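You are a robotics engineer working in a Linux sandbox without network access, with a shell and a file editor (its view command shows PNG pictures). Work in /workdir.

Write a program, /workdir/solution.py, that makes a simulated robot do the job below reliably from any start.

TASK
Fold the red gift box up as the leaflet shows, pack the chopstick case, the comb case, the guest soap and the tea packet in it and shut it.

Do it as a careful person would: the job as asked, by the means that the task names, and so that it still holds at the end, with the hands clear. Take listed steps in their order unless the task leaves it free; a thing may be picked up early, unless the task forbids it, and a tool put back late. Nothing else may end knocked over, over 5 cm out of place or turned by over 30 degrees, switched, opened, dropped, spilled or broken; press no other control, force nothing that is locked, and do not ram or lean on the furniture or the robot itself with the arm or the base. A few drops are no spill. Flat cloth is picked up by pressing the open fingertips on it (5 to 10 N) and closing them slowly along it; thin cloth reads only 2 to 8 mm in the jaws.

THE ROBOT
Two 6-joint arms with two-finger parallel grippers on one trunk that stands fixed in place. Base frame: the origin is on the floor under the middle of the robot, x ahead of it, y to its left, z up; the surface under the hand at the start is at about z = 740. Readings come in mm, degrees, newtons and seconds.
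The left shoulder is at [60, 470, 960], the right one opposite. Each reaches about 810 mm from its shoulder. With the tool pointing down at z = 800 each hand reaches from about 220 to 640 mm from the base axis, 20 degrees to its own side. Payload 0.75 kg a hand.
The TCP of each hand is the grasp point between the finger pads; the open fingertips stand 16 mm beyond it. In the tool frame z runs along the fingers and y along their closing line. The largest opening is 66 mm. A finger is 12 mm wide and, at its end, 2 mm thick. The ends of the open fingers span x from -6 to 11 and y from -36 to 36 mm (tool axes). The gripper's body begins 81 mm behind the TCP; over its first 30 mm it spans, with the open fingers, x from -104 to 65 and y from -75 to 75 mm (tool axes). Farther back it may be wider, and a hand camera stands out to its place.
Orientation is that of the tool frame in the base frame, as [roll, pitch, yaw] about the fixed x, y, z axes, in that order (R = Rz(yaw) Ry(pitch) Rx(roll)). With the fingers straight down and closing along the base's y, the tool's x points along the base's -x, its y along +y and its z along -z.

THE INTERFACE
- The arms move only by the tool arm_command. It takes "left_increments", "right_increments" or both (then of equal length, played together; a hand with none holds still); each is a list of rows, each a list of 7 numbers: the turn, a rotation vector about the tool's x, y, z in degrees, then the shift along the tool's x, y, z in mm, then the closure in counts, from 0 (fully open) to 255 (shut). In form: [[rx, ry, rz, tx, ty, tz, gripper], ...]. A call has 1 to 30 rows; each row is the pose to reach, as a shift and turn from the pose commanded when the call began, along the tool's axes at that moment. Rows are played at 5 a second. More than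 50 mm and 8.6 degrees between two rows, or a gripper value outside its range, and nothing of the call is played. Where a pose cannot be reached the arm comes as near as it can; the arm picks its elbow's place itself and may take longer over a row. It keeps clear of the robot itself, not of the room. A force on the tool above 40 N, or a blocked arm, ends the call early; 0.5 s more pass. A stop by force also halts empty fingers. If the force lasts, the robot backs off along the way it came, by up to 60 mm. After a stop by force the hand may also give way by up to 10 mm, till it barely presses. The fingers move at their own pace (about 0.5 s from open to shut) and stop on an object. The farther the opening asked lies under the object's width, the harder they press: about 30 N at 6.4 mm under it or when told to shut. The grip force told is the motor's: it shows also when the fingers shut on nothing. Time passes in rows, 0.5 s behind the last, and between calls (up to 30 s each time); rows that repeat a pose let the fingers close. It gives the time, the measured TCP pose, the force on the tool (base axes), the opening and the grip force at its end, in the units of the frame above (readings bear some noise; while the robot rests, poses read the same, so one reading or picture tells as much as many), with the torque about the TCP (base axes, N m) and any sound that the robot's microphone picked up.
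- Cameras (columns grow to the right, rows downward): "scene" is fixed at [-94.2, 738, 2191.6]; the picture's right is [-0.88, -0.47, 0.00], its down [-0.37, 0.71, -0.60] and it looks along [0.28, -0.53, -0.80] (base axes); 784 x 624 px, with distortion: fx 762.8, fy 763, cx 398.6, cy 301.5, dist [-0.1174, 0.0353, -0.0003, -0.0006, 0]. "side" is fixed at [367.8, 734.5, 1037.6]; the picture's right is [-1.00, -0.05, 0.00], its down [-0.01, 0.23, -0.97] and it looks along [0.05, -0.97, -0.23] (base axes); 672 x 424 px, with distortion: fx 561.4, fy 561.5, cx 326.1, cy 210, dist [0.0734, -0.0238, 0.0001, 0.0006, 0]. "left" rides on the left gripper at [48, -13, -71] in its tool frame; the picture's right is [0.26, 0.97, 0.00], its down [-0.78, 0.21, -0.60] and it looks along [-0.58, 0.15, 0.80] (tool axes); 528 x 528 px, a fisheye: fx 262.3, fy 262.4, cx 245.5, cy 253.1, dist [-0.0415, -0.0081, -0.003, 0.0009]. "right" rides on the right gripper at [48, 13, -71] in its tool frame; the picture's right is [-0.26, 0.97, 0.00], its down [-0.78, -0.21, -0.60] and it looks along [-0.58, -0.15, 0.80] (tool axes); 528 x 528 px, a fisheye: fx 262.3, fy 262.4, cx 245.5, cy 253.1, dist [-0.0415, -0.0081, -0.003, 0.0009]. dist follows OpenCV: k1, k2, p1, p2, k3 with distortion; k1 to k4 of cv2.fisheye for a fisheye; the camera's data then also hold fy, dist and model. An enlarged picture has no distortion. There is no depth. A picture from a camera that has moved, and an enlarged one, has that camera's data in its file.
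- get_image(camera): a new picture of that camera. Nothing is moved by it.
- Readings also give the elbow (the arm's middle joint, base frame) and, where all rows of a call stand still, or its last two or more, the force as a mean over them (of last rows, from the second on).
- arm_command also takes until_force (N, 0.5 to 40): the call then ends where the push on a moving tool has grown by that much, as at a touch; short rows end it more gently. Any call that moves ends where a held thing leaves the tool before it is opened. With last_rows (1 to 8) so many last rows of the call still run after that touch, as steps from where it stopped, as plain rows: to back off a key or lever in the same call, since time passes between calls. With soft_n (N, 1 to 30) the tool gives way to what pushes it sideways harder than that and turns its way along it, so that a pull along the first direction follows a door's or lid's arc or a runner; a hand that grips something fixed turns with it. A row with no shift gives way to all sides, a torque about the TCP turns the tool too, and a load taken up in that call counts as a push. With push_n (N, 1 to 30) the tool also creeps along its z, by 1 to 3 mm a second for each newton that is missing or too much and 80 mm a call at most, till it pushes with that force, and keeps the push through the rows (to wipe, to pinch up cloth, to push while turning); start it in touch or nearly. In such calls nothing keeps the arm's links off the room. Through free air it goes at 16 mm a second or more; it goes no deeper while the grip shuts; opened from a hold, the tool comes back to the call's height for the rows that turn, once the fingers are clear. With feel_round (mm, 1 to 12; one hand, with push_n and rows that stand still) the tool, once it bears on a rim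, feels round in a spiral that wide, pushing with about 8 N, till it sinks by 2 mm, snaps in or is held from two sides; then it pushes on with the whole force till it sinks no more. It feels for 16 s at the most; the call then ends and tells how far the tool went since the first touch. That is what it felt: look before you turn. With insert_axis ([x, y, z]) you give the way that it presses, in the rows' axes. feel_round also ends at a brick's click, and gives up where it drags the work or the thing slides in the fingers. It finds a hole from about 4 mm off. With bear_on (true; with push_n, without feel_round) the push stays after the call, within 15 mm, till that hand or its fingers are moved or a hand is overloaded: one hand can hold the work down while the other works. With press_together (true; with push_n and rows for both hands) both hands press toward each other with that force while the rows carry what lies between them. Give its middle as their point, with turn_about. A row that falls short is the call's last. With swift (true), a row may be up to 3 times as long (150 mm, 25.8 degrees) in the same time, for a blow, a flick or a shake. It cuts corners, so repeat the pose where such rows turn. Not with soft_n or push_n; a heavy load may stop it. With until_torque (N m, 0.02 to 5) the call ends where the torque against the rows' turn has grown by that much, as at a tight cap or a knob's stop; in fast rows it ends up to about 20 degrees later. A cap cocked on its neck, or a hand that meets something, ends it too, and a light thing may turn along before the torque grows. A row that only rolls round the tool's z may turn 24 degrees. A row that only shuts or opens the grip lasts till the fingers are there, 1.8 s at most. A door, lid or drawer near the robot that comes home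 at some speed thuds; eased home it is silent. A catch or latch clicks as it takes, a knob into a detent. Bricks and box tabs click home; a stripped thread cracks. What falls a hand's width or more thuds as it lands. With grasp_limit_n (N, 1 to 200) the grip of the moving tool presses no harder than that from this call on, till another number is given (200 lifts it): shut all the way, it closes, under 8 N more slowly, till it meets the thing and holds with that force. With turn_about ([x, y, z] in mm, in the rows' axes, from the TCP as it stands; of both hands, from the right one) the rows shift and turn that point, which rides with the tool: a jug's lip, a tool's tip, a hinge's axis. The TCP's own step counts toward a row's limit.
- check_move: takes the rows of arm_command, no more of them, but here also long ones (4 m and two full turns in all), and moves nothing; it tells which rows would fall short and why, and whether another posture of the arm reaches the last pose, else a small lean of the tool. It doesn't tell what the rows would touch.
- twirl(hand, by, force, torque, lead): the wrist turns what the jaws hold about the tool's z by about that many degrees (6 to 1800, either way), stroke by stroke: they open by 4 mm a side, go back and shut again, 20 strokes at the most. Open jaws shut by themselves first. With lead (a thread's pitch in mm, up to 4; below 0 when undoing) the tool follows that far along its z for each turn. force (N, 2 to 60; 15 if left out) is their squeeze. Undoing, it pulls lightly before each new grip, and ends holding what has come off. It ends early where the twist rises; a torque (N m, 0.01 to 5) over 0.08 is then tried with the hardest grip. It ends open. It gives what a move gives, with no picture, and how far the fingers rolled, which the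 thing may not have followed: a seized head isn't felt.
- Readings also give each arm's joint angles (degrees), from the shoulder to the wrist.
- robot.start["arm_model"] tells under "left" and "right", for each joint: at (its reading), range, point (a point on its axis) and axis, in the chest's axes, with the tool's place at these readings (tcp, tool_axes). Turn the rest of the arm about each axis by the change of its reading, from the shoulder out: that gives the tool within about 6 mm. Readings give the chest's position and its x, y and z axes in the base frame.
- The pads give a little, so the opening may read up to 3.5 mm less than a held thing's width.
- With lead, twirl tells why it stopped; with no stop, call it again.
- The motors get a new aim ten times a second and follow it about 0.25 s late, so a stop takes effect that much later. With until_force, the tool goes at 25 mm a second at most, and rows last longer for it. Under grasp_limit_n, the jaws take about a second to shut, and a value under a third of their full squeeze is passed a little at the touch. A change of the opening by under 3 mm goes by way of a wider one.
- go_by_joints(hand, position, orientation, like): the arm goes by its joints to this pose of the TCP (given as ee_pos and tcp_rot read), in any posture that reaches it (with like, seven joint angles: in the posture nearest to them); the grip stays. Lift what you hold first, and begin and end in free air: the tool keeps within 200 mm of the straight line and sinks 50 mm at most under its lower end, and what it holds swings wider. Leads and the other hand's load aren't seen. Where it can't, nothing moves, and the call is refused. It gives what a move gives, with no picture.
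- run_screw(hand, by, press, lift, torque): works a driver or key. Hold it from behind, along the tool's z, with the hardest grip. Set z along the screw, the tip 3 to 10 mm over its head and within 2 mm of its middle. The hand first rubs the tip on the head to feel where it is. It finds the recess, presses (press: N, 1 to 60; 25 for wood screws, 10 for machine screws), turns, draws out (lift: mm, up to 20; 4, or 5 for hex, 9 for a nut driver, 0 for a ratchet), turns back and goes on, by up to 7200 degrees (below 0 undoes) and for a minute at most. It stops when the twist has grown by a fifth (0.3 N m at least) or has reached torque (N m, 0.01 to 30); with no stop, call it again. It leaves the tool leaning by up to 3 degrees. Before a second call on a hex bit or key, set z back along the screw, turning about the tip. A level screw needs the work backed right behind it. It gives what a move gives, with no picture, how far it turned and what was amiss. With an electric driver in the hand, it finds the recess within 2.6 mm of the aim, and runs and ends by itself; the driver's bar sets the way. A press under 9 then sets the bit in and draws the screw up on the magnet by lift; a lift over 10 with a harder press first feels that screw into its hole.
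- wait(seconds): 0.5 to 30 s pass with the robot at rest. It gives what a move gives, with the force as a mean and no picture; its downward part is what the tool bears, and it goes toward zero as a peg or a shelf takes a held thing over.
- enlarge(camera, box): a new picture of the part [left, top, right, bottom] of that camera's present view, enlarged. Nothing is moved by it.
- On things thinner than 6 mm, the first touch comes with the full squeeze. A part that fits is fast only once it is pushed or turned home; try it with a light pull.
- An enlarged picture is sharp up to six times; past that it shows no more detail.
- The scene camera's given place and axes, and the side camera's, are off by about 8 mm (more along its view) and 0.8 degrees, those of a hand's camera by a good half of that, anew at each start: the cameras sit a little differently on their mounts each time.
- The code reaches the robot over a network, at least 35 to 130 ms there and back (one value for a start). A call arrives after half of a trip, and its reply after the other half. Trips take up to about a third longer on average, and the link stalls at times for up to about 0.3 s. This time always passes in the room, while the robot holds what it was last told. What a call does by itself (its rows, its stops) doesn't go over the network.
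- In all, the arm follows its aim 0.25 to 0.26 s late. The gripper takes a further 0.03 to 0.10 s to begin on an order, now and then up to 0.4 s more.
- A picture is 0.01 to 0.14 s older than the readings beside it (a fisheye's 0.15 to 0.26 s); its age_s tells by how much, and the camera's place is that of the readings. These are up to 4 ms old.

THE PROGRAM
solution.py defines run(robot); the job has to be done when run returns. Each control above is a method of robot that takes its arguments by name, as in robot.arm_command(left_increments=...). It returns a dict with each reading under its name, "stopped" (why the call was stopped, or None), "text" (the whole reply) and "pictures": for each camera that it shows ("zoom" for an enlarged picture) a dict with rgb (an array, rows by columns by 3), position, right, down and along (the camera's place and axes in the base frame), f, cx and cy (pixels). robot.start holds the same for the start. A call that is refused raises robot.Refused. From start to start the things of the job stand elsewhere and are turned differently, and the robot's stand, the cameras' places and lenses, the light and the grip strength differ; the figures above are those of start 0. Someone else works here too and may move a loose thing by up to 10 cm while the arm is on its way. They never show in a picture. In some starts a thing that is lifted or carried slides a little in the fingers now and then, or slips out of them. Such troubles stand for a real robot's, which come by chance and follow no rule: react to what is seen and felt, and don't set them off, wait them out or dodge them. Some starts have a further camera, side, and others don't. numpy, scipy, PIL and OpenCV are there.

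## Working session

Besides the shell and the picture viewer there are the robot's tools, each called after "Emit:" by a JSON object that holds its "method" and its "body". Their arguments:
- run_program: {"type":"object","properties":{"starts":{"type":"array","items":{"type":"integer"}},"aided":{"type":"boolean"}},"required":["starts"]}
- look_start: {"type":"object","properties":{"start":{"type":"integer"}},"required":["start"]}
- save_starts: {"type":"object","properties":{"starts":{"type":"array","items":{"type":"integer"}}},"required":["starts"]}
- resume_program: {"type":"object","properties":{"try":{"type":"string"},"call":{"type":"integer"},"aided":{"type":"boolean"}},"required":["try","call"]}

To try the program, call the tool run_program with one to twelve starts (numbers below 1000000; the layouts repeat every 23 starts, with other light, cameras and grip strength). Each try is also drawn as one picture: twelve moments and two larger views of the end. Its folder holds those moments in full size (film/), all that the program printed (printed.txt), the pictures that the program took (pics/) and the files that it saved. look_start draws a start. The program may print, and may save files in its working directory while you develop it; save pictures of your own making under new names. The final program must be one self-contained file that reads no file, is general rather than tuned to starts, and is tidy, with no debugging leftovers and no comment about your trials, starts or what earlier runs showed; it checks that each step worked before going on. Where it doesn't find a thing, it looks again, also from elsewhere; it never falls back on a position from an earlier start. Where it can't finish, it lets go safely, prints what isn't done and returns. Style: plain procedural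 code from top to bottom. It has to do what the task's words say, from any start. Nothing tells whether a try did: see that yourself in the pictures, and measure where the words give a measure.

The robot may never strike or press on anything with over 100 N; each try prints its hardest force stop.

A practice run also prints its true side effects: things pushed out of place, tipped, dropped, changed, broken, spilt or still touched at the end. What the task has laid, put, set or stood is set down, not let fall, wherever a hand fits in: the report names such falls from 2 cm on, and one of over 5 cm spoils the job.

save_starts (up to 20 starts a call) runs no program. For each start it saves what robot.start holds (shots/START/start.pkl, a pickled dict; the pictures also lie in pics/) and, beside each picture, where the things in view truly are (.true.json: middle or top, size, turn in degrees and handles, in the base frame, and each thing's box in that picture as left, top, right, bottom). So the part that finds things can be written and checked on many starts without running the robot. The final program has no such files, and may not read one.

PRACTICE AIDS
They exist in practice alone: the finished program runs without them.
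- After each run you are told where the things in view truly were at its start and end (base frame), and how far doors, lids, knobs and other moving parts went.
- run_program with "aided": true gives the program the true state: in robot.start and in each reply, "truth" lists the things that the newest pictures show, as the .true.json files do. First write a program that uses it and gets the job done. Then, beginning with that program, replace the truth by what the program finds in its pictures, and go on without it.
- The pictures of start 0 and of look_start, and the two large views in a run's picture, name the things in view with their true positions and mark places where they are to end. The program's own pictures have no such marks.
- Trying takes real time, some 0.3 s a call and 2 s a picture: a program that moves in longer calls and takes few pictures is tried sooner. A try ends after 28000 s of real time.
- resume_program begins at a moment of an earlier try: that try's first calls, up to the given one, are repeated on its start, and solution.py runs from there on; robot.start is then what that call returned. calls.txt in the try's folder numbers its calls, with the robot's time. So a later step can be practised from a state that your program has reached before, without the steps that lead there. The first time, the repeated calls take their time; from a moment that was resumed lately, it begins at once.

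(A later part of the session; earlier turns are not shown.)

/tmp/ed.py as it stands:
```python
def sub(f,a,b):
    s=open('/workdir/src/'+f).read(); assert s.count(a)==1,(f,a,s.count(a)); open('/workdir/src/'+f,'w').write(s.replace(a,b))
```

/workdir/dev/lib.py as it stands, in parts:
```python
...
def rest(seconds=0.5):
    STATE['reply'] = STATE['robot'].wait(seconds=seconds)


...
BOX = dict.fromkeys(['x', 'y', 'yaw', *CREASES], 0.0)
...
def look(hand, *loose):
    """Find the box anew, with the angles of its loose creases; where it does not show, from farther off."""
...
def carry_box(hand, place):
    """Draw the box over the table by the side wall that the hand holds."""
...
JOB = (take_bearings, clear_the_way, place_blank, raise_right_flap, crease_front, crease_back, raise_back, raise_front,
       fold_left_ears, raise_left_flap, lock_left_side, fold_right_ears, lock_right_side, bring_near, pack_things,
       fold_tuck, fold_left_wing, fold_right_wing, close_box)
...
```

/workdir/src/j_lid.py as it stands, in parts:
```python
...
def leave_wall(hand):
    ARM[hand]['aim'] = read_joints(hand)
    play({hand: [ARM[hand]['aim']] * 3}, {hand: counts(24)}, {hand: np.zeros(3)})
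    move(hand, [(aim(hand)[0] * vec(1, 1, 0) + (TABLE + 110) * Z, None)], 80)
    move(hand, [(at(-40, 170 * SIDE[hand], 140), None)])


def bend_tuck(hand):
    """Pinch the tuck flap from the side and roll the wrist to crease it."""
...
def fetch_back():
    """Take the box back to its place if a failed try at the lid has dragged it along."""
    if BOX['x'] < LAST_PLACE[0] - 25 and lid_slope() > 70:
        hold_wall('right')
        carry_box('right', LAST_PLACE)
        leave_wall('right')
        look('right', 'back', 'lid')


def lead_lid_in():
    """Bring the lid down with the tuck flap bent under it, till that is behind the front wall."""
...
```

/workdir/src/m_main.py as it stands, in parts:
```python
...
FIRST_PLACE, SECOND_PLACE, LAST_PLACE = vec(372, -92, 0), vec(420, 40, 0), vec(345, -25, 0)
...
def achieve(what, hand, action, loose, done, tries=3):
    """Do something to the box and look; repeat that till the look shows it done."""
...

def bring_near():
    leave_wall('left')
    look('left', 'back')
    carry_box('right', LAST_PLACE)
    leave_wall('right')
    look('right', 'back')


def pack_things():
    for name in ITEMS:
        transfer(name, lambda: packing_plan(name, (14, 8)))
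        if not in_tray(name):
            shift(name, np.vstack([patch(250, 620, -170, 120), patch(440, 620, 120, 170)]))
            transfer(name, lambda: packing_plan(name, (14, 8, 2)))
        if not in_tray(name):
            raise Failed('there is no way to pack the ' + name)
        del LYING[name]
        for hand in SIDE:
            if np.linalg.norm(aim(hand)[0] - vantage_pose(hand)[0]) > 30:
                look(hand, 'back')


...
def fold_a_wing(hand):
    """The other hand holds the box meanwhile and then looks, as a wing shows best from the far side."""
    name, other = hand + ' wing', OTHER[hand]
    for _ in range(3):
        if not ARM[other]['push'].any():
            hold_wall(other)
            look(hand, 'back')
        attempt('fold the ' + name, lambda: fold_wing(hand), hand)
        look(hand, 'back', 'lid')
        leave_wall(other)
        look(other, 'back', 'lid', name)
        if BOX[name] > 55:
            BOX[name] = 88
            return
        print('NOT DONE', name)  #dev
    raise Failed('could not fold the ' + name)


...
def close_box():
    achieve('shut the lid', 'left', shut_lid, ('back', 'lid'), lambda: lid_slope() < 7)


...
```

```bash
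cd /workdir; python3 - <<'E'
exec(open('/tmp/ed.py').read())
sub('m_main.py','''def bring_near():
    leave_wall('left')
    look('left', 'back')
    carry_box('right', LAST_PLACE)
    leave_wall('right')
    look('right', 'back')
''','''def bring_near():
    # the locked ears keep the back wall at this angle
    BOX['back'] = 85.5
    leave_wall('left')
    look('left')
    carry_box('right', LAST_PLACE)
    leave_wall('right')
    look('right')
''')
sub('m_main.py',"                look(hand, 'back')","                look(hand)")
sub('m_main.py','''    look('left', 'back')
    achieve('bend the tuck flap', 'left', lambda: bend_tuck('left'), ('back', 'tuck'), lambda''','''    look('left', 'lid')
    achieve('bend the tuck flap', 'left', lambda: bend_tuck('left'), ('lid', 'tuck'), lambda''')
sub('m_main.py',"            look(hand, 'back')\n","            look(hand, 'lid')\n")
sub('m_main.py',"look(hand, 'back', 'lid')","look(hand, 'lid')")
sub('m_main.py',"look(other, 'back', 'lid', name)","look(other, 'lid', name)")
sub('m_main.py',"shut_lid, ('back', 'lid'),","shut_lid, ['lid'],")
sub('j_lid.py',"""        look('right', 'back', 'lid')


def lead""","""        look('right', 'lid')


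def lead""")
sub('j_lid.py',"    look('right', 'back', 'lid')\n    rest(20)","    look('right', 'lid')\n    rest(20)")
E
grep -n "'back')" src/i_pack.py src/m_main.py; cat src/a_kin.py | head -40; cat src/f_things.py src/i_pack.py
```

```text
src/m_main.py:7:WALLS = ('front', 'back')
src/m_main.py:83:    achieve('crease the back wall', 'right', lambda: crease_wall('back'), (*WALLS, 'right top'), lambda: BOX['back'] > 20)
src/m_main.py:141:    look('right', 'back')
src/m_main.py:143:    look('right', 'back')
import itertools
import re

import numpy as np
import cv2
from scipy.ndimage import binary_erosion, map_coordinates
from scipy.optimize import least_squares
from scipy.spatial.transform import Rotation

# ---------------------------------------------------------------- geometry

X, Y, Z = np.eye(3)
TABLE, TABLE_EDGE = 740.0, 212
SIDE = {'left': 1, 'right': -1}
OTHER = {'left': 'right', 'right': 'left'}
TIP = np.array([3.1, 0.0, 16.0])
FLANGE = np.array([[0, 0, 1], [0, 1, 0], [-1, 0, 0.0]])
LINKS = np.array([[0, 0, 0], [59.55, 0, 300], [200, 0, 0], [100, 0, 0], [104.7, 0, 0], [95, 0, 0]])
LIMITS = np.array([[-175, 175], [-104, 70], [2, 178], [-175, 175], [-105, 126], [-175, 175.0]])


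class Failed(Exception):
    """A step that could not be done."""


class Stopped(Failed):
    """A move that the robot ended early."""


def vec(*values):
    return np.array(values, float)


def cosd(degrees):
    return np.cos(np.radians(degrees))


def sind(degrees):
    return np.sin(np.radians(degrees))



# ---------------------------------------------------------------- the things on the table

# name: length, width, height
ITEMS = {'guest soap': (62, 40, 18), 'tea packet': (58, 42, 18), 'comb case': (85, 36, 16),
         'chopstick case': (140, 26, 17)}
# name: x, y, yaw of each that lies on the table
LYING = {}


def colours(picture):
    """Masks of the pixels that look like the bare table and like each of the things to pack."""
    if 'colours' not in picture:
        f = np.log(cv2.GaussianBlur(picture['rgb'].astype(np.float32), (0, 0), 0.8) + 3)
        f = np.stack([f[..., 1], f[..., 0] - f[..., 1], f[..., 2] - f[..., 1]], -1)
        table = top_view(picture, f, 0)[10:150:2, 40:340:2].reshape(-1, 3)
        table = table[table[:, 0] > np.percentile(table[table[:, 0] > 0, 0], 90) - 0.3]
        light, red, blue = np.moveaxis(f - np.median(table, axis=0), -1, 0)
        slope = cv2.morphologyEx(light, cv2.MORPH_GRADIENT, np.ones((3, 3)))
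        uneven, rimmed = (cv2.morphologyEx(np.uint8(slope > least), cv2.MORPH_CLOSE, np.ones((size, size)))
                          for least, size in ((0.07, 9), (0.15, 25 if picture['camera'] in SIDE else 1)))
        may_be_glare = cv2.erode(rimmed, np.ones((5, 5))) > 0
        masks = {'table': (light > -0.6) & (np.abs(red) < 0.1) & (np.abs(blue) < 0.12) & ~may_be_glare,
                 'bare': (light > -0.6) & (np.abs(red) < 0.07) & (np.abs(blue) < 0.055) & (uneven == 0),
                 'guest soap': (red > 0.14) & (blue > 0.08) & (blue > 0.25 * red),
                 'tea packet': (blue < -0.5) & (red < 0.55) & (light > -1),
                 'comb case': (red < -0.3) & (blue < 0.1),
                 'chopstick case': (np.abs(red) < 0.4) & ((light < -0.8) | ((blue > 0.12) & (red < 0.05))),
                 'card': (red > 0.55) & (np.abs(blue) < 0.4)}
        seen = ~ARM[picture['camera']]['blind'] if picture['camera'] in SIDE else True
        picture['colours'] = {name: np.float32(mask & seen) for name, mask in masks.items()}
    return picture['colours']


def footprint(name, place=(0, 0, 0), margin=0):
    """The corners of a lying thing's outline."""
    half = vec(*ITEMS[name][:2]) / 2 + margin
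    return vec((1, 1), (-1, 1), (-1, -1), (1, -1)) * half @ rot(Z, place[2])[:2, :2].T + place[:2]


def cover(name, pictures, place, floor=0):
    """How many pixels of a thing's colour, and how many of the table's or the card's, it would cover at a place."""
    corners = np.vstack([np.c_[footprint(name, place), [TABLE + floor + z] * 4] for z in (0, ITEMS[name][2])])
    total = np.zeros(3)
    for picture in pictures:
        hull = cv2.convexHull(np.float32(project(picture, corners)))[:, 0]
        low, high = np.int32(np.clip([hull.min(0), hull.max(0) + 2], 0, picture['rgb'].shape[1::-1]))
        if np.all(high > low):
            mask = np.zeros((high - low)[::-1], np.uint8)
            cv2.fillConvexPoly(mask, np.int32(16 * (hull - low)), 1, shift=4)
            total += [(colours(picture)[n][low[1]:high[1], low[0]:high[0]] * mask).sum() for n in (name, 'table', 'card')]
    return total


def find_item(name, pictures, near=None, strict=True):
    """Where a thing lies, as x, y, yaw, searched for everywhere or near a place; None if it does not show."""
    shown, bare = (np.sum([top_view(p, sum(colours(p)[n] for n in names), ITEMS[name][2] / 2) for p in pictures], 0)
                   for names in ([name], ['table', 'card']))
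    allowed = (GRID[..., 0] > 230) & (near is None or np.linalg.norm(GRID[..., :2] - near[:2], axis=2) < 150)
    score, *place = best_place((shown - bare) / (shown + bare + 0.2), [(-1, footprint(name, margin=9)), (1, footprint(name))],
                               range(0, 180, 10), allowed)
    place = vec(*place)
    for step in (4, 4, 2, 2, 1, 1, 0.5):
        for axis in np.eye(3):
            place = max((place + k * step * axis for k in (0, -1, 1)), key=lambda option: cover(name, pictures, option) @ (1, -1, -1))
    pixels = cover(name, pictures, place)
    found_item(name, pictures, score, pixels[0] / (pixels.sum() + 1), place)  #dev
    least = 0.2 if not strict else 0.38 if name == 'chopstick case' else 0.56
    return place if score > least and pixels[0] > pixels[1:].sum() else None


def note_moves(pictures):
    """Where the pictures show the bare table in a thing's place, find where it has got to."""
    for name, place in LYING.items():
        own, table, _ = cover(name, pictures, place)
        found = find_item(name, pictures, place, strict=False) if table > own + 300 else None
        if found is not None:
            LYING[name] = found


def survey(pictures):
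    """Find what stands on the table: the space above which no picture shows the bare table or the blank."""
    heights = np.arange(8, 230, 12)
    points = GRID[12::2, ::2, None] + heights[:, None] * Z
    bare, seen = np.zeros(points.shape[:3]), np.zeros(points.shape[:3])
    R, t = rim_frames(BOX)
    for picture in pictures:
        blank = silhouette(picture, np.einsum('nij,nj->ni', R, RIM_CORNER) + t, picture['pose'], 1)
        free = np.maximum(colours(picture)['bare'], cv2.dilate(colours(picture)['card'] * blank, np.ones((9, 9))))
        visible = np.float32(~ARM[picture['camera']]['blind']) if picture['camera'] in SIDE else np.ones_like(free)
        pixels = project(picture, points.reshape(len(points), -1, 3)).astype(np.float32)
        for total, values in ((bare, free), (seen, visible)):
            total += cv2.remap(values, pixels[..., 0], pixels[..., 1], cv2.INTER_NEAREST).reshape(total.shape)
    solid = np.logical_and.accumulate(bare <= 0.15 * seen, axis=2)
    for name, place in LYING.items():
        solid[distance_to(name, place, points[:, :, 0]) < np.where(solid[:, :, 4], 9, 20)] = False
    STATE['solid'] = points[solid & ~binary_erosion(solid, border_value=1)]


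def distance_to(name, place, points):
    """How far points lie from a lying thing, seen from above."""
    local = (points[..., :2] - place[:2]) @ rot(Z, place[2])[:2, :2]
    return np.linalg.norm(np.maximum(np.abs(local) - vec(*ITEMS[name][:2]) / 2, 0), axis=-1)


# ---------------------------------------------------------------- picking and placing

# name: u and v in the box, the height it rests at, the directions that the hand may give it, how far off its middle it is held
PLACES = {'guest soap': (-2, 52, CARD, (180,), 9), 'tea packet': (-2, -52, CARD, (180,), 9),
          'comb case': (1, 0, CARD, (180,), 12), 'chopstick case': (-14, 0, CARD + 18, (90, -90), 0)}
# the grips on whose way the hand has run into something
BLOCKED = []


def nearest_hand(place):
    return 'left' if place[1] > -60 else 'right'


def free_hands():
    """The hands that are not holding the box down."""
    return [hand for hand in SIDE if not ARM[hand]['push'].any()]


def seek(name):
    """Look for a thing where it was last seen, and then all over the table."""
    spots = [LYING.pop(name)[:2]] if name in LYING else []
    for spot in spots + [box_place()[:2], *vec((360, 200), (540, 130), (360, -400), (540, -400), (540, -200))]:
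        hand, pictures = nearest_hand(spot), []
        if hand not in free_hands():
            continue
        for back in (50, 170):
            above = vec(np.clip(spot[0] - back, 250, 480), spot[1], TABLE + 240), tool(0, 0, 0)
            if joints_for(hand, *above) is None:
                continue
            travel(hand, *above, OPEN)
            regain(hand)
            rest()
            pictures.append(take(hand))
            place = find_item(name, pictures + [take('scene')], spot)
            if place is not None:
                LYING[name] = place
                STATE['solid'] = STATE['solid'][distance_to(name, place, STATE['solid']) > 12]
                return
    raise Failed('the %s is not to be seen' % name)


def grip_pose(name, place, flip, along, across=0, skew=0):
    """The hand's pose on a thing that lies at a place; the hand may lean along it and across it, and stand askew."""
    spin = place[2] + flip
    R = rot(Z, spin + skew) @ rot(X, across) @ tool(0, along, 0)
    low = 5 + ITEMS[name][1] / 2 * abs(R[2, 1])
    return vec(*place[:2], TABLE + low) + PLACES[name][4] * vec(cosd(spin), sind(spin), 0), R


def opening(name):
    return min(66, ITEMS[name][1] + 22)


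def can_reach(hand, name, p, R, margin):
    """Whether the arm takes that pose well and the hand keeps the margin from all else."""
    return (ease(hand, p, R) > min(0, (margin - 8) / 1.5) and ease(hand, p + 100 * Z, R) > -10
            and room(p, R, opening(name), STATE['solid']) > margin - 6
            and room(p, R, opening(name), np.vstack([loose_things(name), FIXTURES])) > margin
            and all(np.linalg.norm(p - p0) > 30 or np.linalg.norm(turn_vector(R @ R0.T)) > 14 for p0, R0 in BLOCKED))


def hands_by_nearness(name):
    return sorted(free_hands(), key=lambda hand: -SIDE[hand] * LYING[name][1])


def in_tray(name):
    return np.all(np.abs(in_box(np.r_[LYING[name][:2], TABLE])[:2]) < (50, 95))


def packing_plan(name, margins):
    """The hand, its grip on the thing and its way into the box; None if the thing is in or lies too awkwardly."""
    if in_tray(name):
        return None
    u, v, floor, directions, _ = PLACES[name]
    for margin, along, across, hand, flip, direction in itertools.product(
            margins, (0, 8, 16), (0, -8, 8), hands_by_nearness(name), (0, 180), directions):
        p, R = grip_pose(name, (*at(u, v, 0)[:2], BOX['yaw'] + direction), 0, along, -8 * np.sign(v))
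        if ease(hand, p, R) > 0 and can_reach(hand, name, *grip_pose(name, LYING[name], flip, along, across), margin):
            p = p + floor * Z
            return hand, (flip, along, across), [(at(-40, 0.8 * v, 105), R), (p - 65 * R[:, 2], R), (p, R)]
    return None


def shifting_plan(name, busy):
    """The hand, its grip on the thing and its way to a handy place clear of the busy points; None if there is none."""
    taken = np.vstack([busy, patch(TABLE_EDGE, TABLE_EDGE, -600, 400), loose_things(name)[:, :2], STATE['solid'][:, :2]])
    taken = np.unique(np.round(taken / 6), axis=0) * 6
    places = sorted((vec(*place) for place in itertools.product(range(270, 521, 20), range(-540, 341, 15), range(0, 360, 30))),
                    key=lambda place: place[0] + 0.8 * abs(place[1] - LYING[name][1]))
    grips = sorted(itertools.product((0, 180), range(0, 41, 8), (0, -6, 6, -12, 12), (0, -12, 12, -24, 24)),
                   key=lambda grip: grip[1] + 2.5 * abs(grip[2]) + 1.5 * abs(grip[3]))
    for margin in (14, 8, 2):
        ways = ((hand, grip) for grip in grips for hand in hands_by_nearness(name)
                if can_reach(hand, name, *grip_pose(name, LYING[name], *grip), margin))
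        for hand, grip in itertools.islice(ways, 1):
            for place in places:
                (p, R), plain = grip_pose(name, place, 0, grip[1]), grip_pose(name, place, 0, 0)
                if (distance_to(name, place, taken).min() > 16 and ease(hand, *plain) > 8
                        and can_reach(hand, name, p, R, margin) and can_reach(hand, name, *plain, margin)):
                    return hand, grip, [(p + 80 * Z, R), (p + 40 * Z, R), (p, R)]
    return None


def holds(hand, name):
    return -5 < STATE['reply'][hand + '_finger_gap'] - ITEMS[name][1] < 6


def look_down(hand, name):
    """Look at a thing from just above it and note where it lies; gives how far that is from where it was taken to be."""
    before = LYING[name]
    regain(hand)
    rest()
    place = find_item(name, [take(hand)], before, strict=False)
    if place is None:
        seek(name)
        return np.inf
    place[2] = before[2] + (place[2] - before[2] + 90) % 180 - 90
    LYING[name] = place
    return np.abs(place - before).max()


def shows_in_tray(hand, name):
    """Whether the thing, or the glare on it, hides the box's floor where it was laid."""
    regain(hand)
    rest()
    own, glare, card = cover(name, [take(hand)], LYING[name], PLACES[name][2])
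    print('  in tray', name, own, glare, card)  #dev
    return own + glare > card


def pick_up(hand, name, p, R):
    move(hand, [(p + 35 * Z, R)], grip=counts(opening(name)))
    move(hand, [(p, R)], 40)
    set_grip(hand, SHUT, grasp_limit_n=20)
    rep('took', hand)  #dev
    if not holds(hand, name):
        raise Stopped('the jaws did not close on it')
    STATE['carrying'] = name
    move(hand, [(p + 30 * Z, R)], 40)


def put_down(hand, name, way_in):
    """Set the carried thing down at the end of the way in, and come back out."""
    travel(hand, *way_in[0])
    p, R = way_in[-1]
    move(hand, way_in[1:-1] + [(p - 15 * R[:, 2], R)], 80)
    if not holds(hand, name):
        raise Stopped('it slipped out of the jaws')
    move(hand, [(p - 4 * Z, R)], 20)
    rep('down', hand)  #dev
    STATE['carrying'] = None
    set_grip(hand, counts(ITEMS[name][1] + 6), grasp_limit_n=200)
    spin = np.degrees(np.arctan2(-R[0, 1], R[1, 1]))
    LYING[name] = vec(*p[:2], spin) - PLACES[name][4] * vec(cosd(spin), sind(spin), 0)
    move(hand, way_in[-2::-1], 100)
    set_grip(hand, OPEN)


def transfer(name, make_plan):
    """Move a thing as planned, starting over where it has been moved or has slipped; False if there is no plan."""
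    for _ in range(7):
        planned = make_plan()
        print('  plan', name, LYING[name], planned and (planned[:2], planned[2][-1][0]))  #dev
        mark(name)  #dev
        if planned is None:
            return False
        hand, grip, way_in = planned
        p, R = grip_pose(name, LYING[name], *grip)
        travel(hand, p + 100 * Z, R, OPEN)
        if look_down(hand, name) > 12:
            continue
        p, R = grip_pose(name, LYING[name], *grip)
        try:
            pick_up(hand, name, p, R)
            put_down(hand, name, way_in)
        except Failed as trouble:
            print('trouble with the %s: %s' % (name, trouble))
            if STATE['carrying'] and holds(hand, name):
                withdraw(hand, 30, 60)
                put_down(hand, name, [(p + 40 * Z, R), (p, R)])
            elif not STATE['carrying'] and 'force' in str(trouble):
                BLOCKED.append((p, R))
            get_clear(hand)
            seek(name)
            continue
        if (in_tray(name) and shows_in_tray(hand, name)) or look_down(hand, name) < 40:
            return True
    raise Failed('the %s does not stay in the hand' % name)


def patch(x0, x1, y0, y1):
    return np.mgrid[x0:x1 + 1:10, y0:y1 + 1:10].reshape(2, -1).T


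def shift(name, busy):
    """Lay a thing in a handy place clear of the busy points; False if there is no way to."""
    return transfer(name, lambda: shifting_plan(name, busy))
```

```bash
cd /workdir; python3 build.py dev/y2.py; python3 dry.py 11 2>&1 | tail -16 | cut -c1-150 | head -6; cp -r src /tmp/src_070; cp dev/lib.py solution.py; python3 -m pyflakes solution.py 2>&1 | head; grep -n "#dev\|rep(\|mark(\|dump(" solution.py; awk 'length>140' solution.py | wc -l; wc solution.py; cat src/e_calib.py | head -150
```

```text
tea packet 
comb case   !! right PITCH 25
fold_tuck 
fold_left_wing Lrail/board:5
fold_right_wing Lfish/leftwing:3  !! right SPIN 160
close_box Lrail/board:19
python3.13: No module named pyflakes
0
 1984 11844 87751 solution.py


# ---------------------------------------------------------------- getting ready

PARK = {'right': vec(250, -400, 985)}
SCENE_SLACK = vec(10, 10, 10, 0.8, 0.8, 0.8)


def left_parks():
    """Places for the left hand, first those at which its arm hides least of the table from the scene camera."""
    eye = camera_pose(STATE['robot'].start['pictures']['scene'])[1]
    rays = GRID[15:150:10, 130:330:10].reshape(-1, 3) - eye
    rays /= np.linalg.norm(rays, axis=1)[:, None]

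    def hidden(place):
        joints = chain('left', joints_for('left', place, tool(0, 0, 0)))[2]
        arm = np.linspace(joints, np.vstack([joints[1:], place]), 6).reshape(-1, 1, 3) - eye
        return (np.linalg.norm(np.cross(arm, rays), axis=2).min(0) < 65).sum()

    return sorted((vec(x, y, 985) for x, y in ((280, 420), (480, 480), (400, 830), (240, 860))), key=hidden)


def park(hand):
    p, R = aim(hand)
    move(hand, [(vec(p[0], p[1], max(p[2], 930)), R)], 200)
    swing(hand, PARK[hand], tool(0, 0, 0), OPEN)


def vantage_pose(hand):
    """Where the hand's camera sees the whole box between the open fingers."""
    s = SIDE[hand]
    return vec(BOX['x'] + 10, BOX['y'] + 260 * s, TABLE + 235), tool(90 * s, 42, 0)


def find_blank(slack):
    """Find the flat blank with the scene camera, which may be off by the slack; gives the picture that shows it."""
    for place in left_parks():
        if not np.array_equal(place, PARK.get('left')):
            PARK['left'] = place
            jump('left', place, tool(0, 0, 0))
        picture = take('scene')
        evidence = top_view(picture, card_evidence(picture), 0)
        BOX.update(zip(BOX, best_place(evidence, [(1, p[3]) for p in PANELS.values()], range(-180, 180, 8))[1:]))
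        picture = zoom(at(70, 0, 0), 270)
        x, _, agreed = match([picture], dict(x=20, y=20, yaw=4), [slack])
        if agreed.sum() > 150:
            BOX.update(zip(BOX, x))
            STATE['scene error'] += x[-6:]
            return with_pose(picture, 'scene')
    raise Failed('the flat box is not to be seen')


def fit_arms(hands, seen):
    """Joint offsets, shifts, camera mounts and the blank's place that explain what the hands saw and felt of it."""
    spread = np.r_[30, 30, 1.2, np.tile(vec(0.7, 0.7, 0.7, 4, 4, 4, 7, 7, 1.5, 4, 4, 4, 0.5, 0.5, 0.5), len(hands))]

    def errors(x):
        BOX.update(zip(BOX, seen + x[:3]))
        (B, b), result = frames(BOX)['base'], []
        for hand, values in zip(hands, x[3:].reshape(-1, 15)):
            ARM[hand].update(offset=values[:6], shift=values[6:9], mount=values[9:])
            for q, R, t, root in ARM[hand]['views']:
                Rm, tm = hand_camera(hand, q)
                result.extend(root @ np.r_[tm - B @ t - b, turn_vector(Rm @ R.T @ B.T)])
            for q in ARM[hand]['touches']:
                p, R = tip_at(hand, q)
                result.append((p[2] - drop(R) - TABLE - CARD) / 0.1)
        return np.r_[result, x / spread]

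    start = np.concatenate([box_place() - seen,
                            *[ARM[hand][key] for hand in hands for key in ('offset', 'shift', 'mount')]])
    fit = least_squares(errors, start, loss='soft_l1', f_scale=2, x_scale=spread, ftol=1e-4)
    return np.sqrt(np.mean(errors(fit.x) ** 2))


def viewpoints(hand):
    """Postures for the hand like those it will work in: about the blank, then over its own side of the table."""
    s, poses = SIDE[hand], [vantage_pose(hand)]
    for x, y, z, azimuth, tilt, spin in (
            (330, 30, 900, 130, 25, -30), (400, 0, 860, 170, 35, -10), (330, -10, 830, 110, 35, 20),
            (300, 40, 850, 80, 25, 50), (370, 60, 880, 110, 5, 0), (390, 20, 830, 120, 25, -60),
            (310, 0, 870, 140, 35, -100), (290, -20, 840, 100, 30, -60)):
        p, R = vec(x + 0.5 * (BOX['x'] - 350), s * y + 0.6 * BOX['y'], z), tool(s * azimuth, tilt, s * spin)
        while joints_for(hand, p, R) is None or joints_for(hand, p, R)[2] < 25:
            p = p + 10 * unit(vec(60, 470 * s, z) - p)
        poses.append((p, R))
    return poses + [(vec(x, 300 * s - 100, 970), tool(0, 0, 0)) for x in (510, 330)]


def calibrate(hand, seen):
    """Look at the flat blank from many postures and learn where the hand truly is; gives the pictures."""
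    arm, pictures = ARM[hand], []
    arm.update(views=[], touches=[])
    for pose in viewpoints(hand):
        if pictures:
            move(hand, [pose])
        else:
            swing(hand, *pose, OPEN)
        rest()
        note_rest(hand)
        pictures.append(take(hand))
        slack = vec(10, 10, 10, 4, 4, 4) if arm['views'] else vec(20, 20, 10, 4, 4, 4)
        x, covariance, agreed = match(pictures[-1:], {}, [slack])
        if agreed.sum() > 60 and agreed.mean() > 0.75:
            (R, t), (B, b) = corrected(pictures[-1]['pose'], x[-6:]), frames(BOX)['base']
            root = np.linalg.cholesky(np.linalg.inv(covariance[-6:, -6:] + np.diag(vec(.3, .3, .3, .07, .07, .07) ** 2)))
            arm['views'].append((pictures[-1]['joints'], B.T @ R, B.T @ (t - b), root.T))
            fit_arms([hand], seen)
    park(hand)
    brightness = np.percentile([p['rgb'][..., 0] / np.percentile(p['rgb'][..., 0], 85) for p in pictures], 75, axis=0)
    arm['blind'] = cv2.dilate(np.uint8(brightness < 0.45), np.ones((7, 7))) > 0
    return pictures


def touch_blank(hand):
    """Feel the height of the blank with the fingertips."""
    s = SIDE[hand]
    R = tool(s * 110, 35 if hand == 'left' else 15, 0)
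    swing(hand, at(0, 70 * s, 130), R, SHUT)
    move(hand, [(at(0, 70 * s, 30), R)], 150)
    move(hand, [(at(0, 70 * s, -4), R)], 30)
    ARM[hand]['touches'].append(read_joints(hand))
    move(hand, [(at(0, 70 * s, 60), R)])
    park(hand)


def calibrate_all():
    """Bring both hands and the scene camera into one frame by way of the blank; gives the pictures taken."""
    for _ in range(3):
        find_blank(SCENE_SLACK)
        seen = box_place()
        pictures = calibrate('left', seen) + calibrate('right', seen)
        close_up = find_blank(FIXED)
        moved = np.any(np.abs(box_place() - seen) > (1.5, 1.5, 0.5))
        if moved or min(len(ARM[hand]['views']) for hand in SIDE) < 6:
            continue
        pictures.append(take('scene'))
        for hand in SIDE:
            touch_blank(hand)
        if fit_arms(list(SIDE), seen) < 2.5:
            STATE['scene error'] += match([close_up], {}, [SCENE_SLACK])[0][-6:]
            for picture in pictures[:-1]:
                picture['pose'] = hand_camera(picture['camera'], picture['joints'])
            with_pose(pictures[-1], 'scene')
            return pictures
    raise Failed('the hands could not take their bearings from the blank')
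```

```bash
cd /workdir; python3 - <<'E'
exec(open('/tmp/ed.py').read())
sub('a_kin.py','import itertools\nimport re\n','''"""Fold the red gift box, pack the four things in it and shut it.

The hands first take their bearings from the flat blank. Then one holds the card while the other creases and
folds it: walls, ears, side walls, and after packing the tuck flap, the wings and the lid. JOB lists the steps.
Lengths are in mm, angles in degrees and forces in newtons.
"""
import itertools
import re
''')
E
python3 build.py dev/y2.py; cp dev/lib.py solution.py; cp solution.py /tmp/clean_070.py; python3 -c "import solution"
```

```text
(no output)
```

Emit:
{"method": "run_program", "body": {"starts": [138,139,140,141,142,143,144,145,146,147,148,149]}}

```text
start 138: the program ran to its end; ended at 1256 s after 667 calls; force stops 0; side effects: none; picture: runs/070_start138/film.png
truly, at the start (base frame, mm): red gift box middle [388.0, -198.0, 741.0], turned -109.0 degrees; chopstick case middle [323.0, 181.0, 748.0], turned -43.0 degrees; red gift box inside top [392.0, -199.0, 742.0], turned -109.0 degrees; comb case middle [441.0, -465.0, 748.0], turned -15.0 degrees; guest soap middle [525.0, 72.0, 749.0], turned 24.0 degrees; tea packet middle [553.0, -480.0, 749.0], turned -177.0 degrees; red gift box left front ear middle [350.0, -55.0, 741.0], turned to -0.0 degrees (shut 90.0, open 0.0); red gift box left outer wall middle [430.0, -75.0, 741.0], turned to 0.0 degrees (shut 90.0, open 0.0); red gift box left wall top middle [440.0, -46.0, 741.0], turned to 0.0 degrees (shut 90.0, open 0.0); red gift box front wall middle [308.0, -170.0, 741.0], turned to 0.0 degrees (shut 90.0, open 0.0); red gift box left inner wall middle [450.0, -18.0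, 741.0], turned to 0.0 degrees (shut 90.0, open 0.0); red gift box right outer wall middle [346.0, -320.0, 741.0], turned to 0.0 degrees (shut 90.0, open 0.0); red gift box right wall top middle [336.0, -349.0, 741.0], turned to 0.0 degrees (shut 90.0, open 0.0); red gift box right back ear middle [427.0, -341.0, 741.0], turned to 0.0 degrees (shut 90.0, open 0.0); red gift box right inner wall middle [326.0, -378.0, 741.0], turned to 0.0 degrees (shut 90.0, open 0.0); red gift box right front ear middle [270.0, -287.0, 741.0], turned to -0.0 degrees (shut 90.0, open 0.0)
truly, at the end (base frame, mm): red gift box middle [347.0, -27.0, 741.0], turned -90.0 degrees; chopstick case middle [335.0, -30.0, 768.0], turned 89.0 degrees; red gift box inside top [351.0, -27.0, 742.0], turned -90.0 degrees; comb case middle [350.0, -28.0, 750.0], turned 3.0 degrees; guest soap middle [347.0, 29.0, 751.0], turned -1.0 degrees; tea packet middle [344.0, -83.0, 751.0], turned 180.0 degrees; knurled post middle [325.0, 295.0, 780.0], turned 90.0 degrees; knurled post middle [415.0, 295.0, 780.0], turned 90.0 degrees; red gift box left wall top middle [348.0, 71.0, 798.0], turned to 93.4 degrees (shut 90.0, open 0.0); red gift box right wall top middle [346.0, -126.0, 798.0], turned to 92.8 degrees (shut 90.0, open 0.0); offer board middle [542.0, 310.0, 815.0], turned -90.0 degrees; red gift box left outer wall middle [348.0, 74.0, 770.0], turned to 89.5 degrees (shut 90.0, open 0.0); red gift box right outer wall middle [346.0, -128.0, 770.0], turned to 89.5 degrees (shut 90.0, open 0.0); red gift box left lid wing middle [352.0, 66.0, 774.0], turned to 88.2 degrees (shut 90.0, open 0.0); red gift box right lid wing middle [351.0, -120.0, 774.0], turned to 90.1 degrees (shut 90.0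, open 0.0); red gift box right back ear middle [380.0, -126.0, 770.0], turned to 89.5 degrees (shut 90.0, open 0.0)
truly, parts that move: red gift box left front ear turns from 90 (shut) to 0 (open) degrees: -0 at the start, -11.3 to 148.8 on the way, 89.5 at the end; red gift box left outer wall turns from 90 (shut) to 0 (open) degrees: 0 at the start, -0.1 to 90.3 on the way, 89.5 at the end; red gift box left wall top turns from 90 (shut) to 0 (open) degrees: 0 at the start, -1.4 to 123.5 on the way, 93.4 at the end; red gift box front wall turns from 90 (shut) to 0 (open) degrees: 0 at the start, 0 to 146.2 on the way, 85.2 at the end; red gift box left inner wall turns from 90 (shut) to 0 (open) degrees: 0 at the start, 0 to 91.1 on the way, 86.6 at the end; red gift box right outer wall turns from 90 (shut) to 0 (open) degrees: 0 at the start, -0.1 to 90.4 on the way, 89.5 at the end; red gift box right wall top turns from 90 (shut) to 0 (open) degrees: 0 at the start, 0 to 124.7 on the way, 92.8 at the end; red gift box right back ear turns from 90 (shut) to 0 (open) degrees: 0 at the start, -1.2 to 148.9 on the way, 89.5 at the end
The box is folded, packed and shut.

start 139: the program ran to its end; ended at 1211 s after 663 calls; force stops 0; side effects: none; picture: runs/070_start139/film.png
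truly, at the start (base frame, mm): red gift box middle [371.0, -160.0, 741.0], turned -95.0 degrees; chopstick case middle [406.0, 178.0, 748.0], turned -20.0 degrees; red gift box inside top [375.0, -160.0, 742.0], turned -95.0 degrees; comb case middle [572.0, -459.0, 748.0], turned -76.0 degrees; guest soap middle [341.0, 293.0, 749.0], turned 175.0 degrees; tea packet middle [559.0, -361.0, 749.0], turned 176.0 degrees; red gift box right outer wall middle [360.0, -289.0, 741.0], turned to 0.0 degrees (shut 90.0, open 0.0); red gift box right wall top middle [358.0, -320.0, 741.0], turned to 0.0 degrees (shut 90.0, open 0.0); red gift box right front ear middle [278.0, -276.0, 741.0], turned to -0.0 degrees (shut 90.0, open 0.0); red gift box right inner wall middle [355.0, -350.0, 741.0], turned to 0.0 degrees (shut 90.0, open 0.0); red gift box right back ear middle [443.0, -290.0, 741.0], turned to 0.0 degrees (shut 90.0, open 0.0); red gift box front wall middle [287.0, -153.0, 741.0], turned to 0.0 degrees (shut 90.0, open 0.0); red gift box back wall middle [456.0, -167.0, 741.0], turned to -0.0 degrees (shut 90.0, open 0.0); red gift box right lid wing middle [531.0, -288.0, 741.0], turned to 0.0 degrees (shut 90.0, open 0.0); red gift box lid middle [539.0, -175.0, 741.0], turned to -0.0 degrees (shut 90.0, open 0.0); red gift box left outer wall middle [382.0, -31.0, 741.0], turned to 0.0 degrees (shut 90.0, open 0.0)
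truly, at the end (base frame, mm): red gift box middle [335.0, -28.0, 741.0], turned -91.0 degrees; chopstick case middle [324.0, -31.0, 768.0], turned -91.0 degrees; red gift box inside top [339.0, -28.0, 742.0], turned -91.0 degrees; comb case middle [330.0, -29.0, 750.0], turned -1.0 degrees; guest soap middle [331.0, 27.0, 751.0], turned -2.0 degrees; tea packet middle [334.0, -81.0, 751.0], turned 180.0 degrees; knurled post middle [325.0, 345.0, 780.0], turned 90.0 degrees; knurled post middle [415.0, 345.0, 780.0], turned 90.0 degrees; red gift box left wall top middle [337.0, 71.0, 798.0], turned to 91.8 degrees (shut 90.0, open 0.0); red gift box right wall top middle [332.0, -127.0, 798.0], turned to 89.2 degrees (shut 90.0, open 0.0); red gift box left outer wall middle [337.0, 73.0, 770.0], turned to 89.5 degrees (shut 90.0, open 0.0); red gift box right outer wall middle [332.0, -129.0, 770.0], turned to 89.5 degrees (shut 90.0, open 0.0); red gift box right back ear middle [365.0, -127.0, 770.0], turned to 89.5 degrees (shut 90.0, open 0.0); red gift box left lid wing middle [341.0, 65.0, 774.0], turned to 88.1 degrees (shut 90.0, open 0.0); red gift box right lid wing middle [337.0, -121.0, 774.0], turned to 88.7 degrees (shut 90.0, open 0.0); red gift box left back ear middle [371.0, 70.0, 770.0], turned to 89.5 degrees (shut 90.0, open 0.0)
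truly, parts that move: red gift box right outer wall turns from 90 (shut) to 0 (open) degrees: 0 at the start, 0 to 90.3 on the way, 89.5 at the end; red gift box right wall top turns from 90 (shut) to 0 (open) degrees: 0 at the start, 0 to 124.3 on the way, 89.2 at the end; red gift box right front ear turns from 90 (shut) to 0 (open) degrees: -0 at the start, -10 to 147.4 on the way, 89.5 at the end; red gift box right inner wall turns from 90 (shut) to 0 (open) degrees: 0 at the start, 0 to 95.5 on the way, 90.3 at the end; red gift box right back ear turns from 90 (shut) to 0 (open) degrees: 0 at the start, -1.2 to 147.4 on the way, 89.5 at the end; red gift box front wall turns from 90 (shut) to 0 (open) degrees: 0 at the start, 0 to 145.6 on the way, 85.3 at the end; red gift box back wall turns from 90 (shut) to 0 (open) degrees: -0 at the start, -0.8 to 85.9 on the way, 85.9 at the end; red gift box right lid wing turns from 90 (shut) to 0 (open) degrees: 0 at the start, 0 to 146.6 on the way, 88.7 at the end
The box is folded, packed and shut.

start 140: the program ran to its end; ended at 1284 s after 683 calls; force stops 1, the hardest at 40 N; side effects: none; picture: runs/070_start140/film.png
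truly, at the start (base frame, mm): red gift box middle [402.0, -102.0, 741.0], turned -127.0 degrees; chopstick case middle [324.0, 193.0, 748.0], turned 54.0 degrees; red gift box inside top [405.0, -105.0, 742.0], turned -127.0 degrees; comb case middle [300.0, -528.0, 748.0], turned -64.0 degrees; guest soap middle [502.0, 108.0, 751.0], turned 73.0 degrees; tea packet middle [413.0, -440.0, 749.0], turned -32.0 degrees; red gift box right back ear middle [394.0, -250.0, 741.0], turned to -0.0 degrees (shut 90.0, open 0.0); red gift box right lid wing middle [469.0, -295.0, 741.0], turned to 0.0 degrees (shut 90.0, open 0.0); red gift box right wall top middle [306.0, -230.0, 741.0], turned to -0.0 degrees (shut 90.0, open 0.0); red gift box right inner wall middle [287.0, -255.0, 741.0], turned to -0.0 degrees (shut 90.0, open 0.0); red gift box right outer wall middle [324.0, -206.0, 741.0], turned to -0.0 degrees (shut 90.0, open 0.0); red gift box front wall middle [335.0, -52.0, 741.0], turned to 0.0 degrees (shut 90.0, open 0.0); red gift box left front ear middle [410.0, 46.0, 741.0], turned to -0.0 degrees (shut 90.0, open 0.0); red gift box back wall middle [470.0, -153.0, 741.0], turned to -0.0 degrees (shut 90.0, open 0.0); red gift box right front ear middle [262.0, -151.0, 741.0], turned to 0.0 degrees (shut 90.0, open 0.0); red gift box lid middle [536.0, -203.0, 741.0], turned to 0.0 degrees (shut 90.0, open 0.0)
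truly, at the end (base frame, mm): red gift box middle [336.0, -33.0, 741.0], turned -92.0 degrees; chopstick case middle [323.0, -31.0, 768.0], turned 87.0 degrees; red gift box inside top [340.0, -33.0, 742.0], turned -92.0 degrees; comb case middle [335.0, -31.0, 750.0], turned -2.0 degrees; guest soap middle [339.0, 24.0, 751.0], turned -4.0 degrees; tea packet middle [334.0, -86.0, 751.0], turned -1.0 degrees; knurled post middle [325.0, 295.0, 780.0], turned 90.0 degrees; knurled post middle [415.0, 295.0, 780.0], turned 90.0 degrees; red gift box left wall top middle [340.0, 66.0, 798.0], turned to 91.2 degrees (shut 90.0, open 0.0); red gift box right wall top middle [333.0, -132.0, 798.0], turned to 89.9 degrees (shut 90.0, open 0.0); offer board middle [542.0, 310.0, 815.0], turned -90.0 degrees; red gift box left outer wall middle [340.0, 68.0, 770.0], turned to 89.5 degrees (shut 90.0, open 0.0); red gift box left lid wing middle [344.0, 60.0, 774.0], turned to 88.1 degrees (shut 90.0, open 0.0); red gift box left inner wall middle [340.0, 63.0, 770.0], turned to 88.9 degrees (shut 90.0, open 0.0); red gift box left back ear middle [374.0, 64.0, 770.0], turned to 89.5 degrees (shut 90.0, open 0.0); red gift box right outer wall middle [332.0, -134.0, 770.0], turned to 89.5 degrees (shut 90.0, open 0.0)
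truly, parts that move: red gift box right back ear turns from 90 (shut) to 0 (open) degrees: -0 at the start, -1.2 to 146.4 on the way, 89.5 at the end; red gift box right lid wing turns from 90 (shut) to 0 (open) degrees: 0 at the start, 0 to 150 on the way, 89.2 at the end; red gift box right wall top turns from 90 (shut) to 0 (open) degrees: -0 at the start, -0 to 126.6 on the way, 89.9 at the end; red gift box right inner wall turns from 90 (shut) to 0 (open) degrees: -0 at the start, -0 to 104 on the way, 89.7 at the end; red gift box right outer wall turns from 90 (shut) to 0 (open) degrees: -0 at the start, -0.1 to 90.4 on the way, 89.5 at the end; red gift box front wall turns from 90 (shut) to 0 (open) degrees: 0 at the start, 0 to 145.3 on the way, 85.2 at the end; red gift box left front ear turns from 90 (shut) to 0 (open) degrees: -0 at the start, -9.5 to 148 on the way, 89.5 at the end; red gift box back wall turns from 90 (shut) to 0 (open) degrees: -0 at the start, -0.8 to 86 on the way, 85.9 at the end
trouble with the comb case: stopped in row 1 (right hand): the force on the tool passed its limit at 40 N (the readings are from after the stop); the commanded pose is now the measured one
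The box is folded, packed and shut.

start 141: the program ran to its end; ended at 1234 s after 693 calls; force stops 0; side effects: none; picture: runs/070_start141/film.png
truly, at the start (base frame, mm): red gift box middle [354.0, -122.0, 741.0], turned -61.0 degrees; chopstick case middle [342.0, 250.0, 748.0], turned -51.0 degrees; red gift box inside top [357.0, -120.0, 742.0], turned -61.0 degrees; comb case middle [422.0, -419.0, 748.0], turned 14.0 degrees; guest soap middle [521.0, 156.0, 749.0], turned 93.0 degrees; tea packet middle [587.0, -398.0, 749.0], turned -158.0 degrees; red gift box left back ear middle [366.0, 26.0, 741.0], turned to 0.0 degrees (shut 90.0, open 0.0); red gift box left wall top middle [275.0, 18.0, 741.0], turned to 0.0 degrees (shut 90.0, open 0.0); red gift box left outer wall middle [290.0, -9.0, 741.0], turned to 0.0 degrees (shut 90.0, open 0.0); red gift box left inner wall middle [260.0, 44.0, 741.0], turned to 0.0 degrees (shut 90.0, open 0.0); red gift box left lid wing middle [446.0, 60.0, 741.0], turned to 0.0 degrees (shut 90.0, open 0.0); red gift box back wall middle [427.0, -80.0, 741.0], turned to -0.0 degrees (shut 90.0, open 0.0); red gift box left front ear middle [221.0, -55.0, 741.0], turned to -0.0 degrees (shut 90.0, open 0.0); red gift box lid middle [500.0, -40.0, 741.0], turned to -0.0 degrees (shut 90.0, open 0.0); red gift box right inner wall middle [447.0, -288.0, 741.0], turned to 0.0 degrees (shut 90.0, open 0.0); red gift box right wall top middle [432.0, -262.0, 741.0], turned to 0.0 degrees (shut 90.0, open 0.0)
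truly, at the end (base frame, mm): red gift box middle [348.0, -26.0, 741.0], turned -90.0 degrees; chopstick case middle [336.0, -28.0, 768.0], turned 91.0 degrees; red gift box inside top [352.0, -26.0, 742.0], turned -90.0 degrees; comb case middle [350.0, -26.0, 750.0], turned -179.0 degrees; guest soap middle [346.0, 27.0, 751.0], turned 1.0 degrees; tea packet middle [347.0, -81.0, 751.0], turned -180.0 degrees; knurled post middle [325.0, 345.0, 780.0], turned 90.0 degrees; knurled post middle [415.0, 345.0, 780.0], turned 90.0 degrees; red gift box left wall top middle [348.0, 73.0, 798.0], turned to 91.9 degrees (shut 90.0, open 0.0); red gift box right wall top middle [349.0, -125.0, 798.0], turned to 90.0 degrees (shut 90.0, open 0.0); offer board middle [542.0, 360.0, 815.0], turned -90.0 degrees; red gift box left outer wall middle [348.0, 75.0, 770.0], turned to 89.5 degrees (shut 90.0, open 0.0); red gift box right outer wall middle [349.0, -127.0, 770.0], turned to 89.5 degrees (shut 90.0, open 0.0); red gift box left lid wing middle [352.0, 67.0, 774.0], turned to 88.1 degrees (shut 90.0, open 0.0); red gift box right lid wing middle [353.0, -119.0, 774.0], turned to 88.6 degrees (shut 90.0, open 0.0); red gift box left back ear middle [381.0, 73.0, 770.0], turned to 89.5 degrees (shut 90.0, open 0.0)
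truly, parts that move: red gift box left back ear turns from 90 (shut) to 0 (open) degrees: 0 at the start, -11.6 to 148.9 on the way, 89.5 at the end; red gift box left wall top turns from 90 (shut) to 0 (open) degrees: 0 at the start, -1.3 to 125.7 on the way, 91.9 at the end; red gift box left outer wall turns from 90 (shut) to 0 (open) degrees: 0 at the start, -0.1 to 90.5 on the way, 89.5 at the end; red gift box left inner wall turns from 90 (shut) to 0 (open) degrees: 0 at the start, 0 to 104.9 on the way, 88.2 at the end; red gift box left lid wing turns from 90 (shut) to 0 (open) degrees: 0 at the start, -12.1 to 148.1 on the way, 88.1 at the end; red gift box back wall turns from 90 (shut) to 0 (open) degrees: -0 at the start, -0.7 to 85.7 on the way, 85.7 at the end; red gift box left front ear turns from 90 (shut) to 0 (open) degrees: -0 at the start, -10.3 to 146.1 on the way, 89.5 at the end; red gift box lid turns from 90 (shut) to 0 (open) degrees: -0 at the start, -2.7 to 96.5 on the way, 96.4 at the end
trouble with the comb case: the jaws did not close on it
The box is folded, packed and shut.

start 142: the program ran to its end; ended at 1257 s after 695 calls; force stops 0; side effects: none; picture: runs/070_start142/film.png
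truly, at the start (base frame, mm): red gift box middle [374.0, -106.0, 741.0], turned -63.0 degrees; chopstick case middle [261.0, 217.0, 748.0], turned -87.0 degrees; red gift box inside top [378.0, -104.0, 742.0], turned -63.0 degrees; comb case middle [298.0, -530.0, 748.0], turned 37.0 degrees; guest soap middle [610.0, 84.0, 750.0], turned -140.0 degrees; tea packet middle [474.0, -404.0, 749.0], turned 13.0 degrees; red gift box left wall top middle [301.0, 37.0, 741.0], turned to 0.0 degrees (shut 90.0, open 0.0); red gift box left outer wall middle [315.0, 10.0, 741.0], turned to 0.0 degrees (shut 90.0, open 0.0); red gift box left inner wall middle [288.0, 64.0, 741.0], turned to 0.0 degrees (shut 90.0, open 0.0); red gift box left front ear middle [245.0, -34.0, 741.0], turned to -0.0 degrees (shut 90.0, open 0.0); red gift box left back ear middle [392.0, 42.0, 741.0], turned to 0.0 degrees (shut 90.0, open 0.0); red gift box right front ear middle [357.0, -253.0, 741.0], turned to -0.0 degrees (shut 90.0, open 0.0); red gift box front wall middle [300.0, -144.0, 741.0], turned to 0.0 degrees (shut 90.0, open 0.0); red gift box back wall middle [450.0, -67.0, 741.0], turned to -0.0 degrees (shut 90.0, open 0.0); red gift box right inner wall middle [461.0, -275.0, 741.0], turned to -0.0 degrees (shut 90.0, open 0.0); red gift box right wall top middle [448.0, -248.0, 741.0], turned to -0.0 degrees (shut 90.0, open 0.0)
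truly, at the end (base frame, mm): red gift box middle [342.0, -24.0, 741.0], turned -90.0 degrees; chopstick case middle [329.0, -25.0, 768.0], turned 90.0 degrees; red gift box inside top [346.0, -24.0, 742.0], turned -90.0 degrees; comb case middle [344.0, -25.0, 750.0], turned -177.0 degrees; guest soap middle [336.0, 28.0, 751.0], turned -180.0 degrees; tea packet middle [335.0, -79.0, 751.0], turned -180.0 degrees; knurled post middle [325.0, 345.0, 780.0], turned 90.0 degrees; knurled post middle [415.0, 345.0, 780.0], turned 90.0 degrees; red gift box right wall top middle [343.0, -123.0, 798.0], turned to 90.8 degrees (shut 90.0, open 0.0); red gift box left wall top middle [342.0, 75.0, 798.0], turned to 91.6 degrees (shut 90.0, open 0.0); red gift box right outer wall middle [343.0, -125.0, 770.0], turned to 89.5 degrees (shut 90.0, open 0.0); red gift box left outer wall middle [342.0, 77.0, 770.0], turned to 89.5 degrees (shut 90.0, open 0.0); red gift box right lid wing middle [347.0, -117.0, 774.0], turned to 89.2 degrees (shut 90.0, open 0.0); red gift box left lid wing middle [346.0, 69.0, 774.0], turned to 88.7 degrees (shut 90.0, open 0.0); red gift box right back ear middle [376.0, -123.0, 770.0], turned to 89.5 degrees (shut 90.0, open 0.0); red gift box left back ear middle [375.0, 75.0, 770.0], turned to 89.5 degrees (shut 90.0, open 0.0)
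truly, parts that move: red gift box left wall top turns from 90 (shut) to 0 (open) degrees: 0 at the start, -1.4 to 128.2 on the way, 91.6 at the end; red gift box left outer wall turns from 90 (shut) to 0 (open) degrees: 0 at the start, -0.1 to 90.8 on the way, 89.5 at the end; red gift box left inner wall turns from 90 (shut) to 0 (open) degrees: 0 at the start, 0 to 105.8 on the way, 88.4 at the end; red gift box left front ear turns from 90 (shut) to 0 (open) degrees: -0 at the start, -12.1 to 149.2 on the way, 89.5 at the end; red gift box left back ear turns from 90 (shut) to 0 (open) degrees: 0 at the start, -12.1 to 146.2 on the way, 89.5 at the end; red gift box right front ear turns from 90 (shut) to 0 (open) degrees: -0 at the start, -12.1 to 148.8 on the way, 89.4 at the end; red gift box front wall turns from 90 (shut) to 0 (open) degrees: 0 at the start, 0 to 146.6 on the way, 84.5 at the end; red gift box back wall turns from 90 (shut) to 0 (open) degrees: -0 at the start, -0.7 to 85.7 on the way, 85.7 at the end
trouble with the comb case: the jaws did not close on it
The box is folded, packed and shut.

start 143: the program ran to its end; ended at 1163 s after 646 calls; force stops 0; side effects: none; picture: runs/070_start143/film.png
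truly, at the start (base frame, mm): red gift box middle [363.0, -113.0, 741.0], turned -100.0 degrees; chopstick case middle [397.0, 193.0, 748.0], turned -157.0 degrees; red gift box inside top [367.0, -114.0, 742.0], turned -100.0 degrees; comb case middle [296.0, -409.0, 748.0], turned 105.0 degrees; guest soap middle [406.0, 285.0, 749.0], turned -149.0 degrees; tea packet middle [441.0, -380.0, 749.0], turned 24.0 degrees; red gift box right outer wall middle [341.0, -241.0, 741.0], turned to 0.0 degrees (shut 90.0, open 0.0); red gift box right wall top middle [336.0, -271.0, 741.0], turned to 0.0 degrees (shut 90.0, open 0.0); red gift box right back ear middle [424.0, -248.0, 741.0], turned to 0.0 degrees (shut 90.0, open 0.0); red gift box right inner wall middle [331.0, -301.0, 741.0], turned to 0.0 degrees (shut 90.0, open 0.0); red gift box right front ear middle [261.0, -220.0, 741.0], turned to -0.0 degrees (shut 90.0, open 0.0); red gift box left front ear middle [302.0, 22.0, 741.0], turned to -0.0 degrees (shut 90.0, open 0.0); red gift box right lid wing middle [511.0, -254.0, 741.0], turned to 0.0 degrees (shut 90.0, open 0.0); red gift box back wall middle [446.0, -127.0, 741.0], turned to -0.0 degrees (shut 90.0, open 0.0); red gift box left outer wall middle [385.0, 15.0, 741.0], turned to 0.0 degrees (shut 90.0, open 0.0); red gift box left wall top middle [390.0, 45.0, 741.0], turned to 0.0 degrees (shut 90.0, open 0.0)
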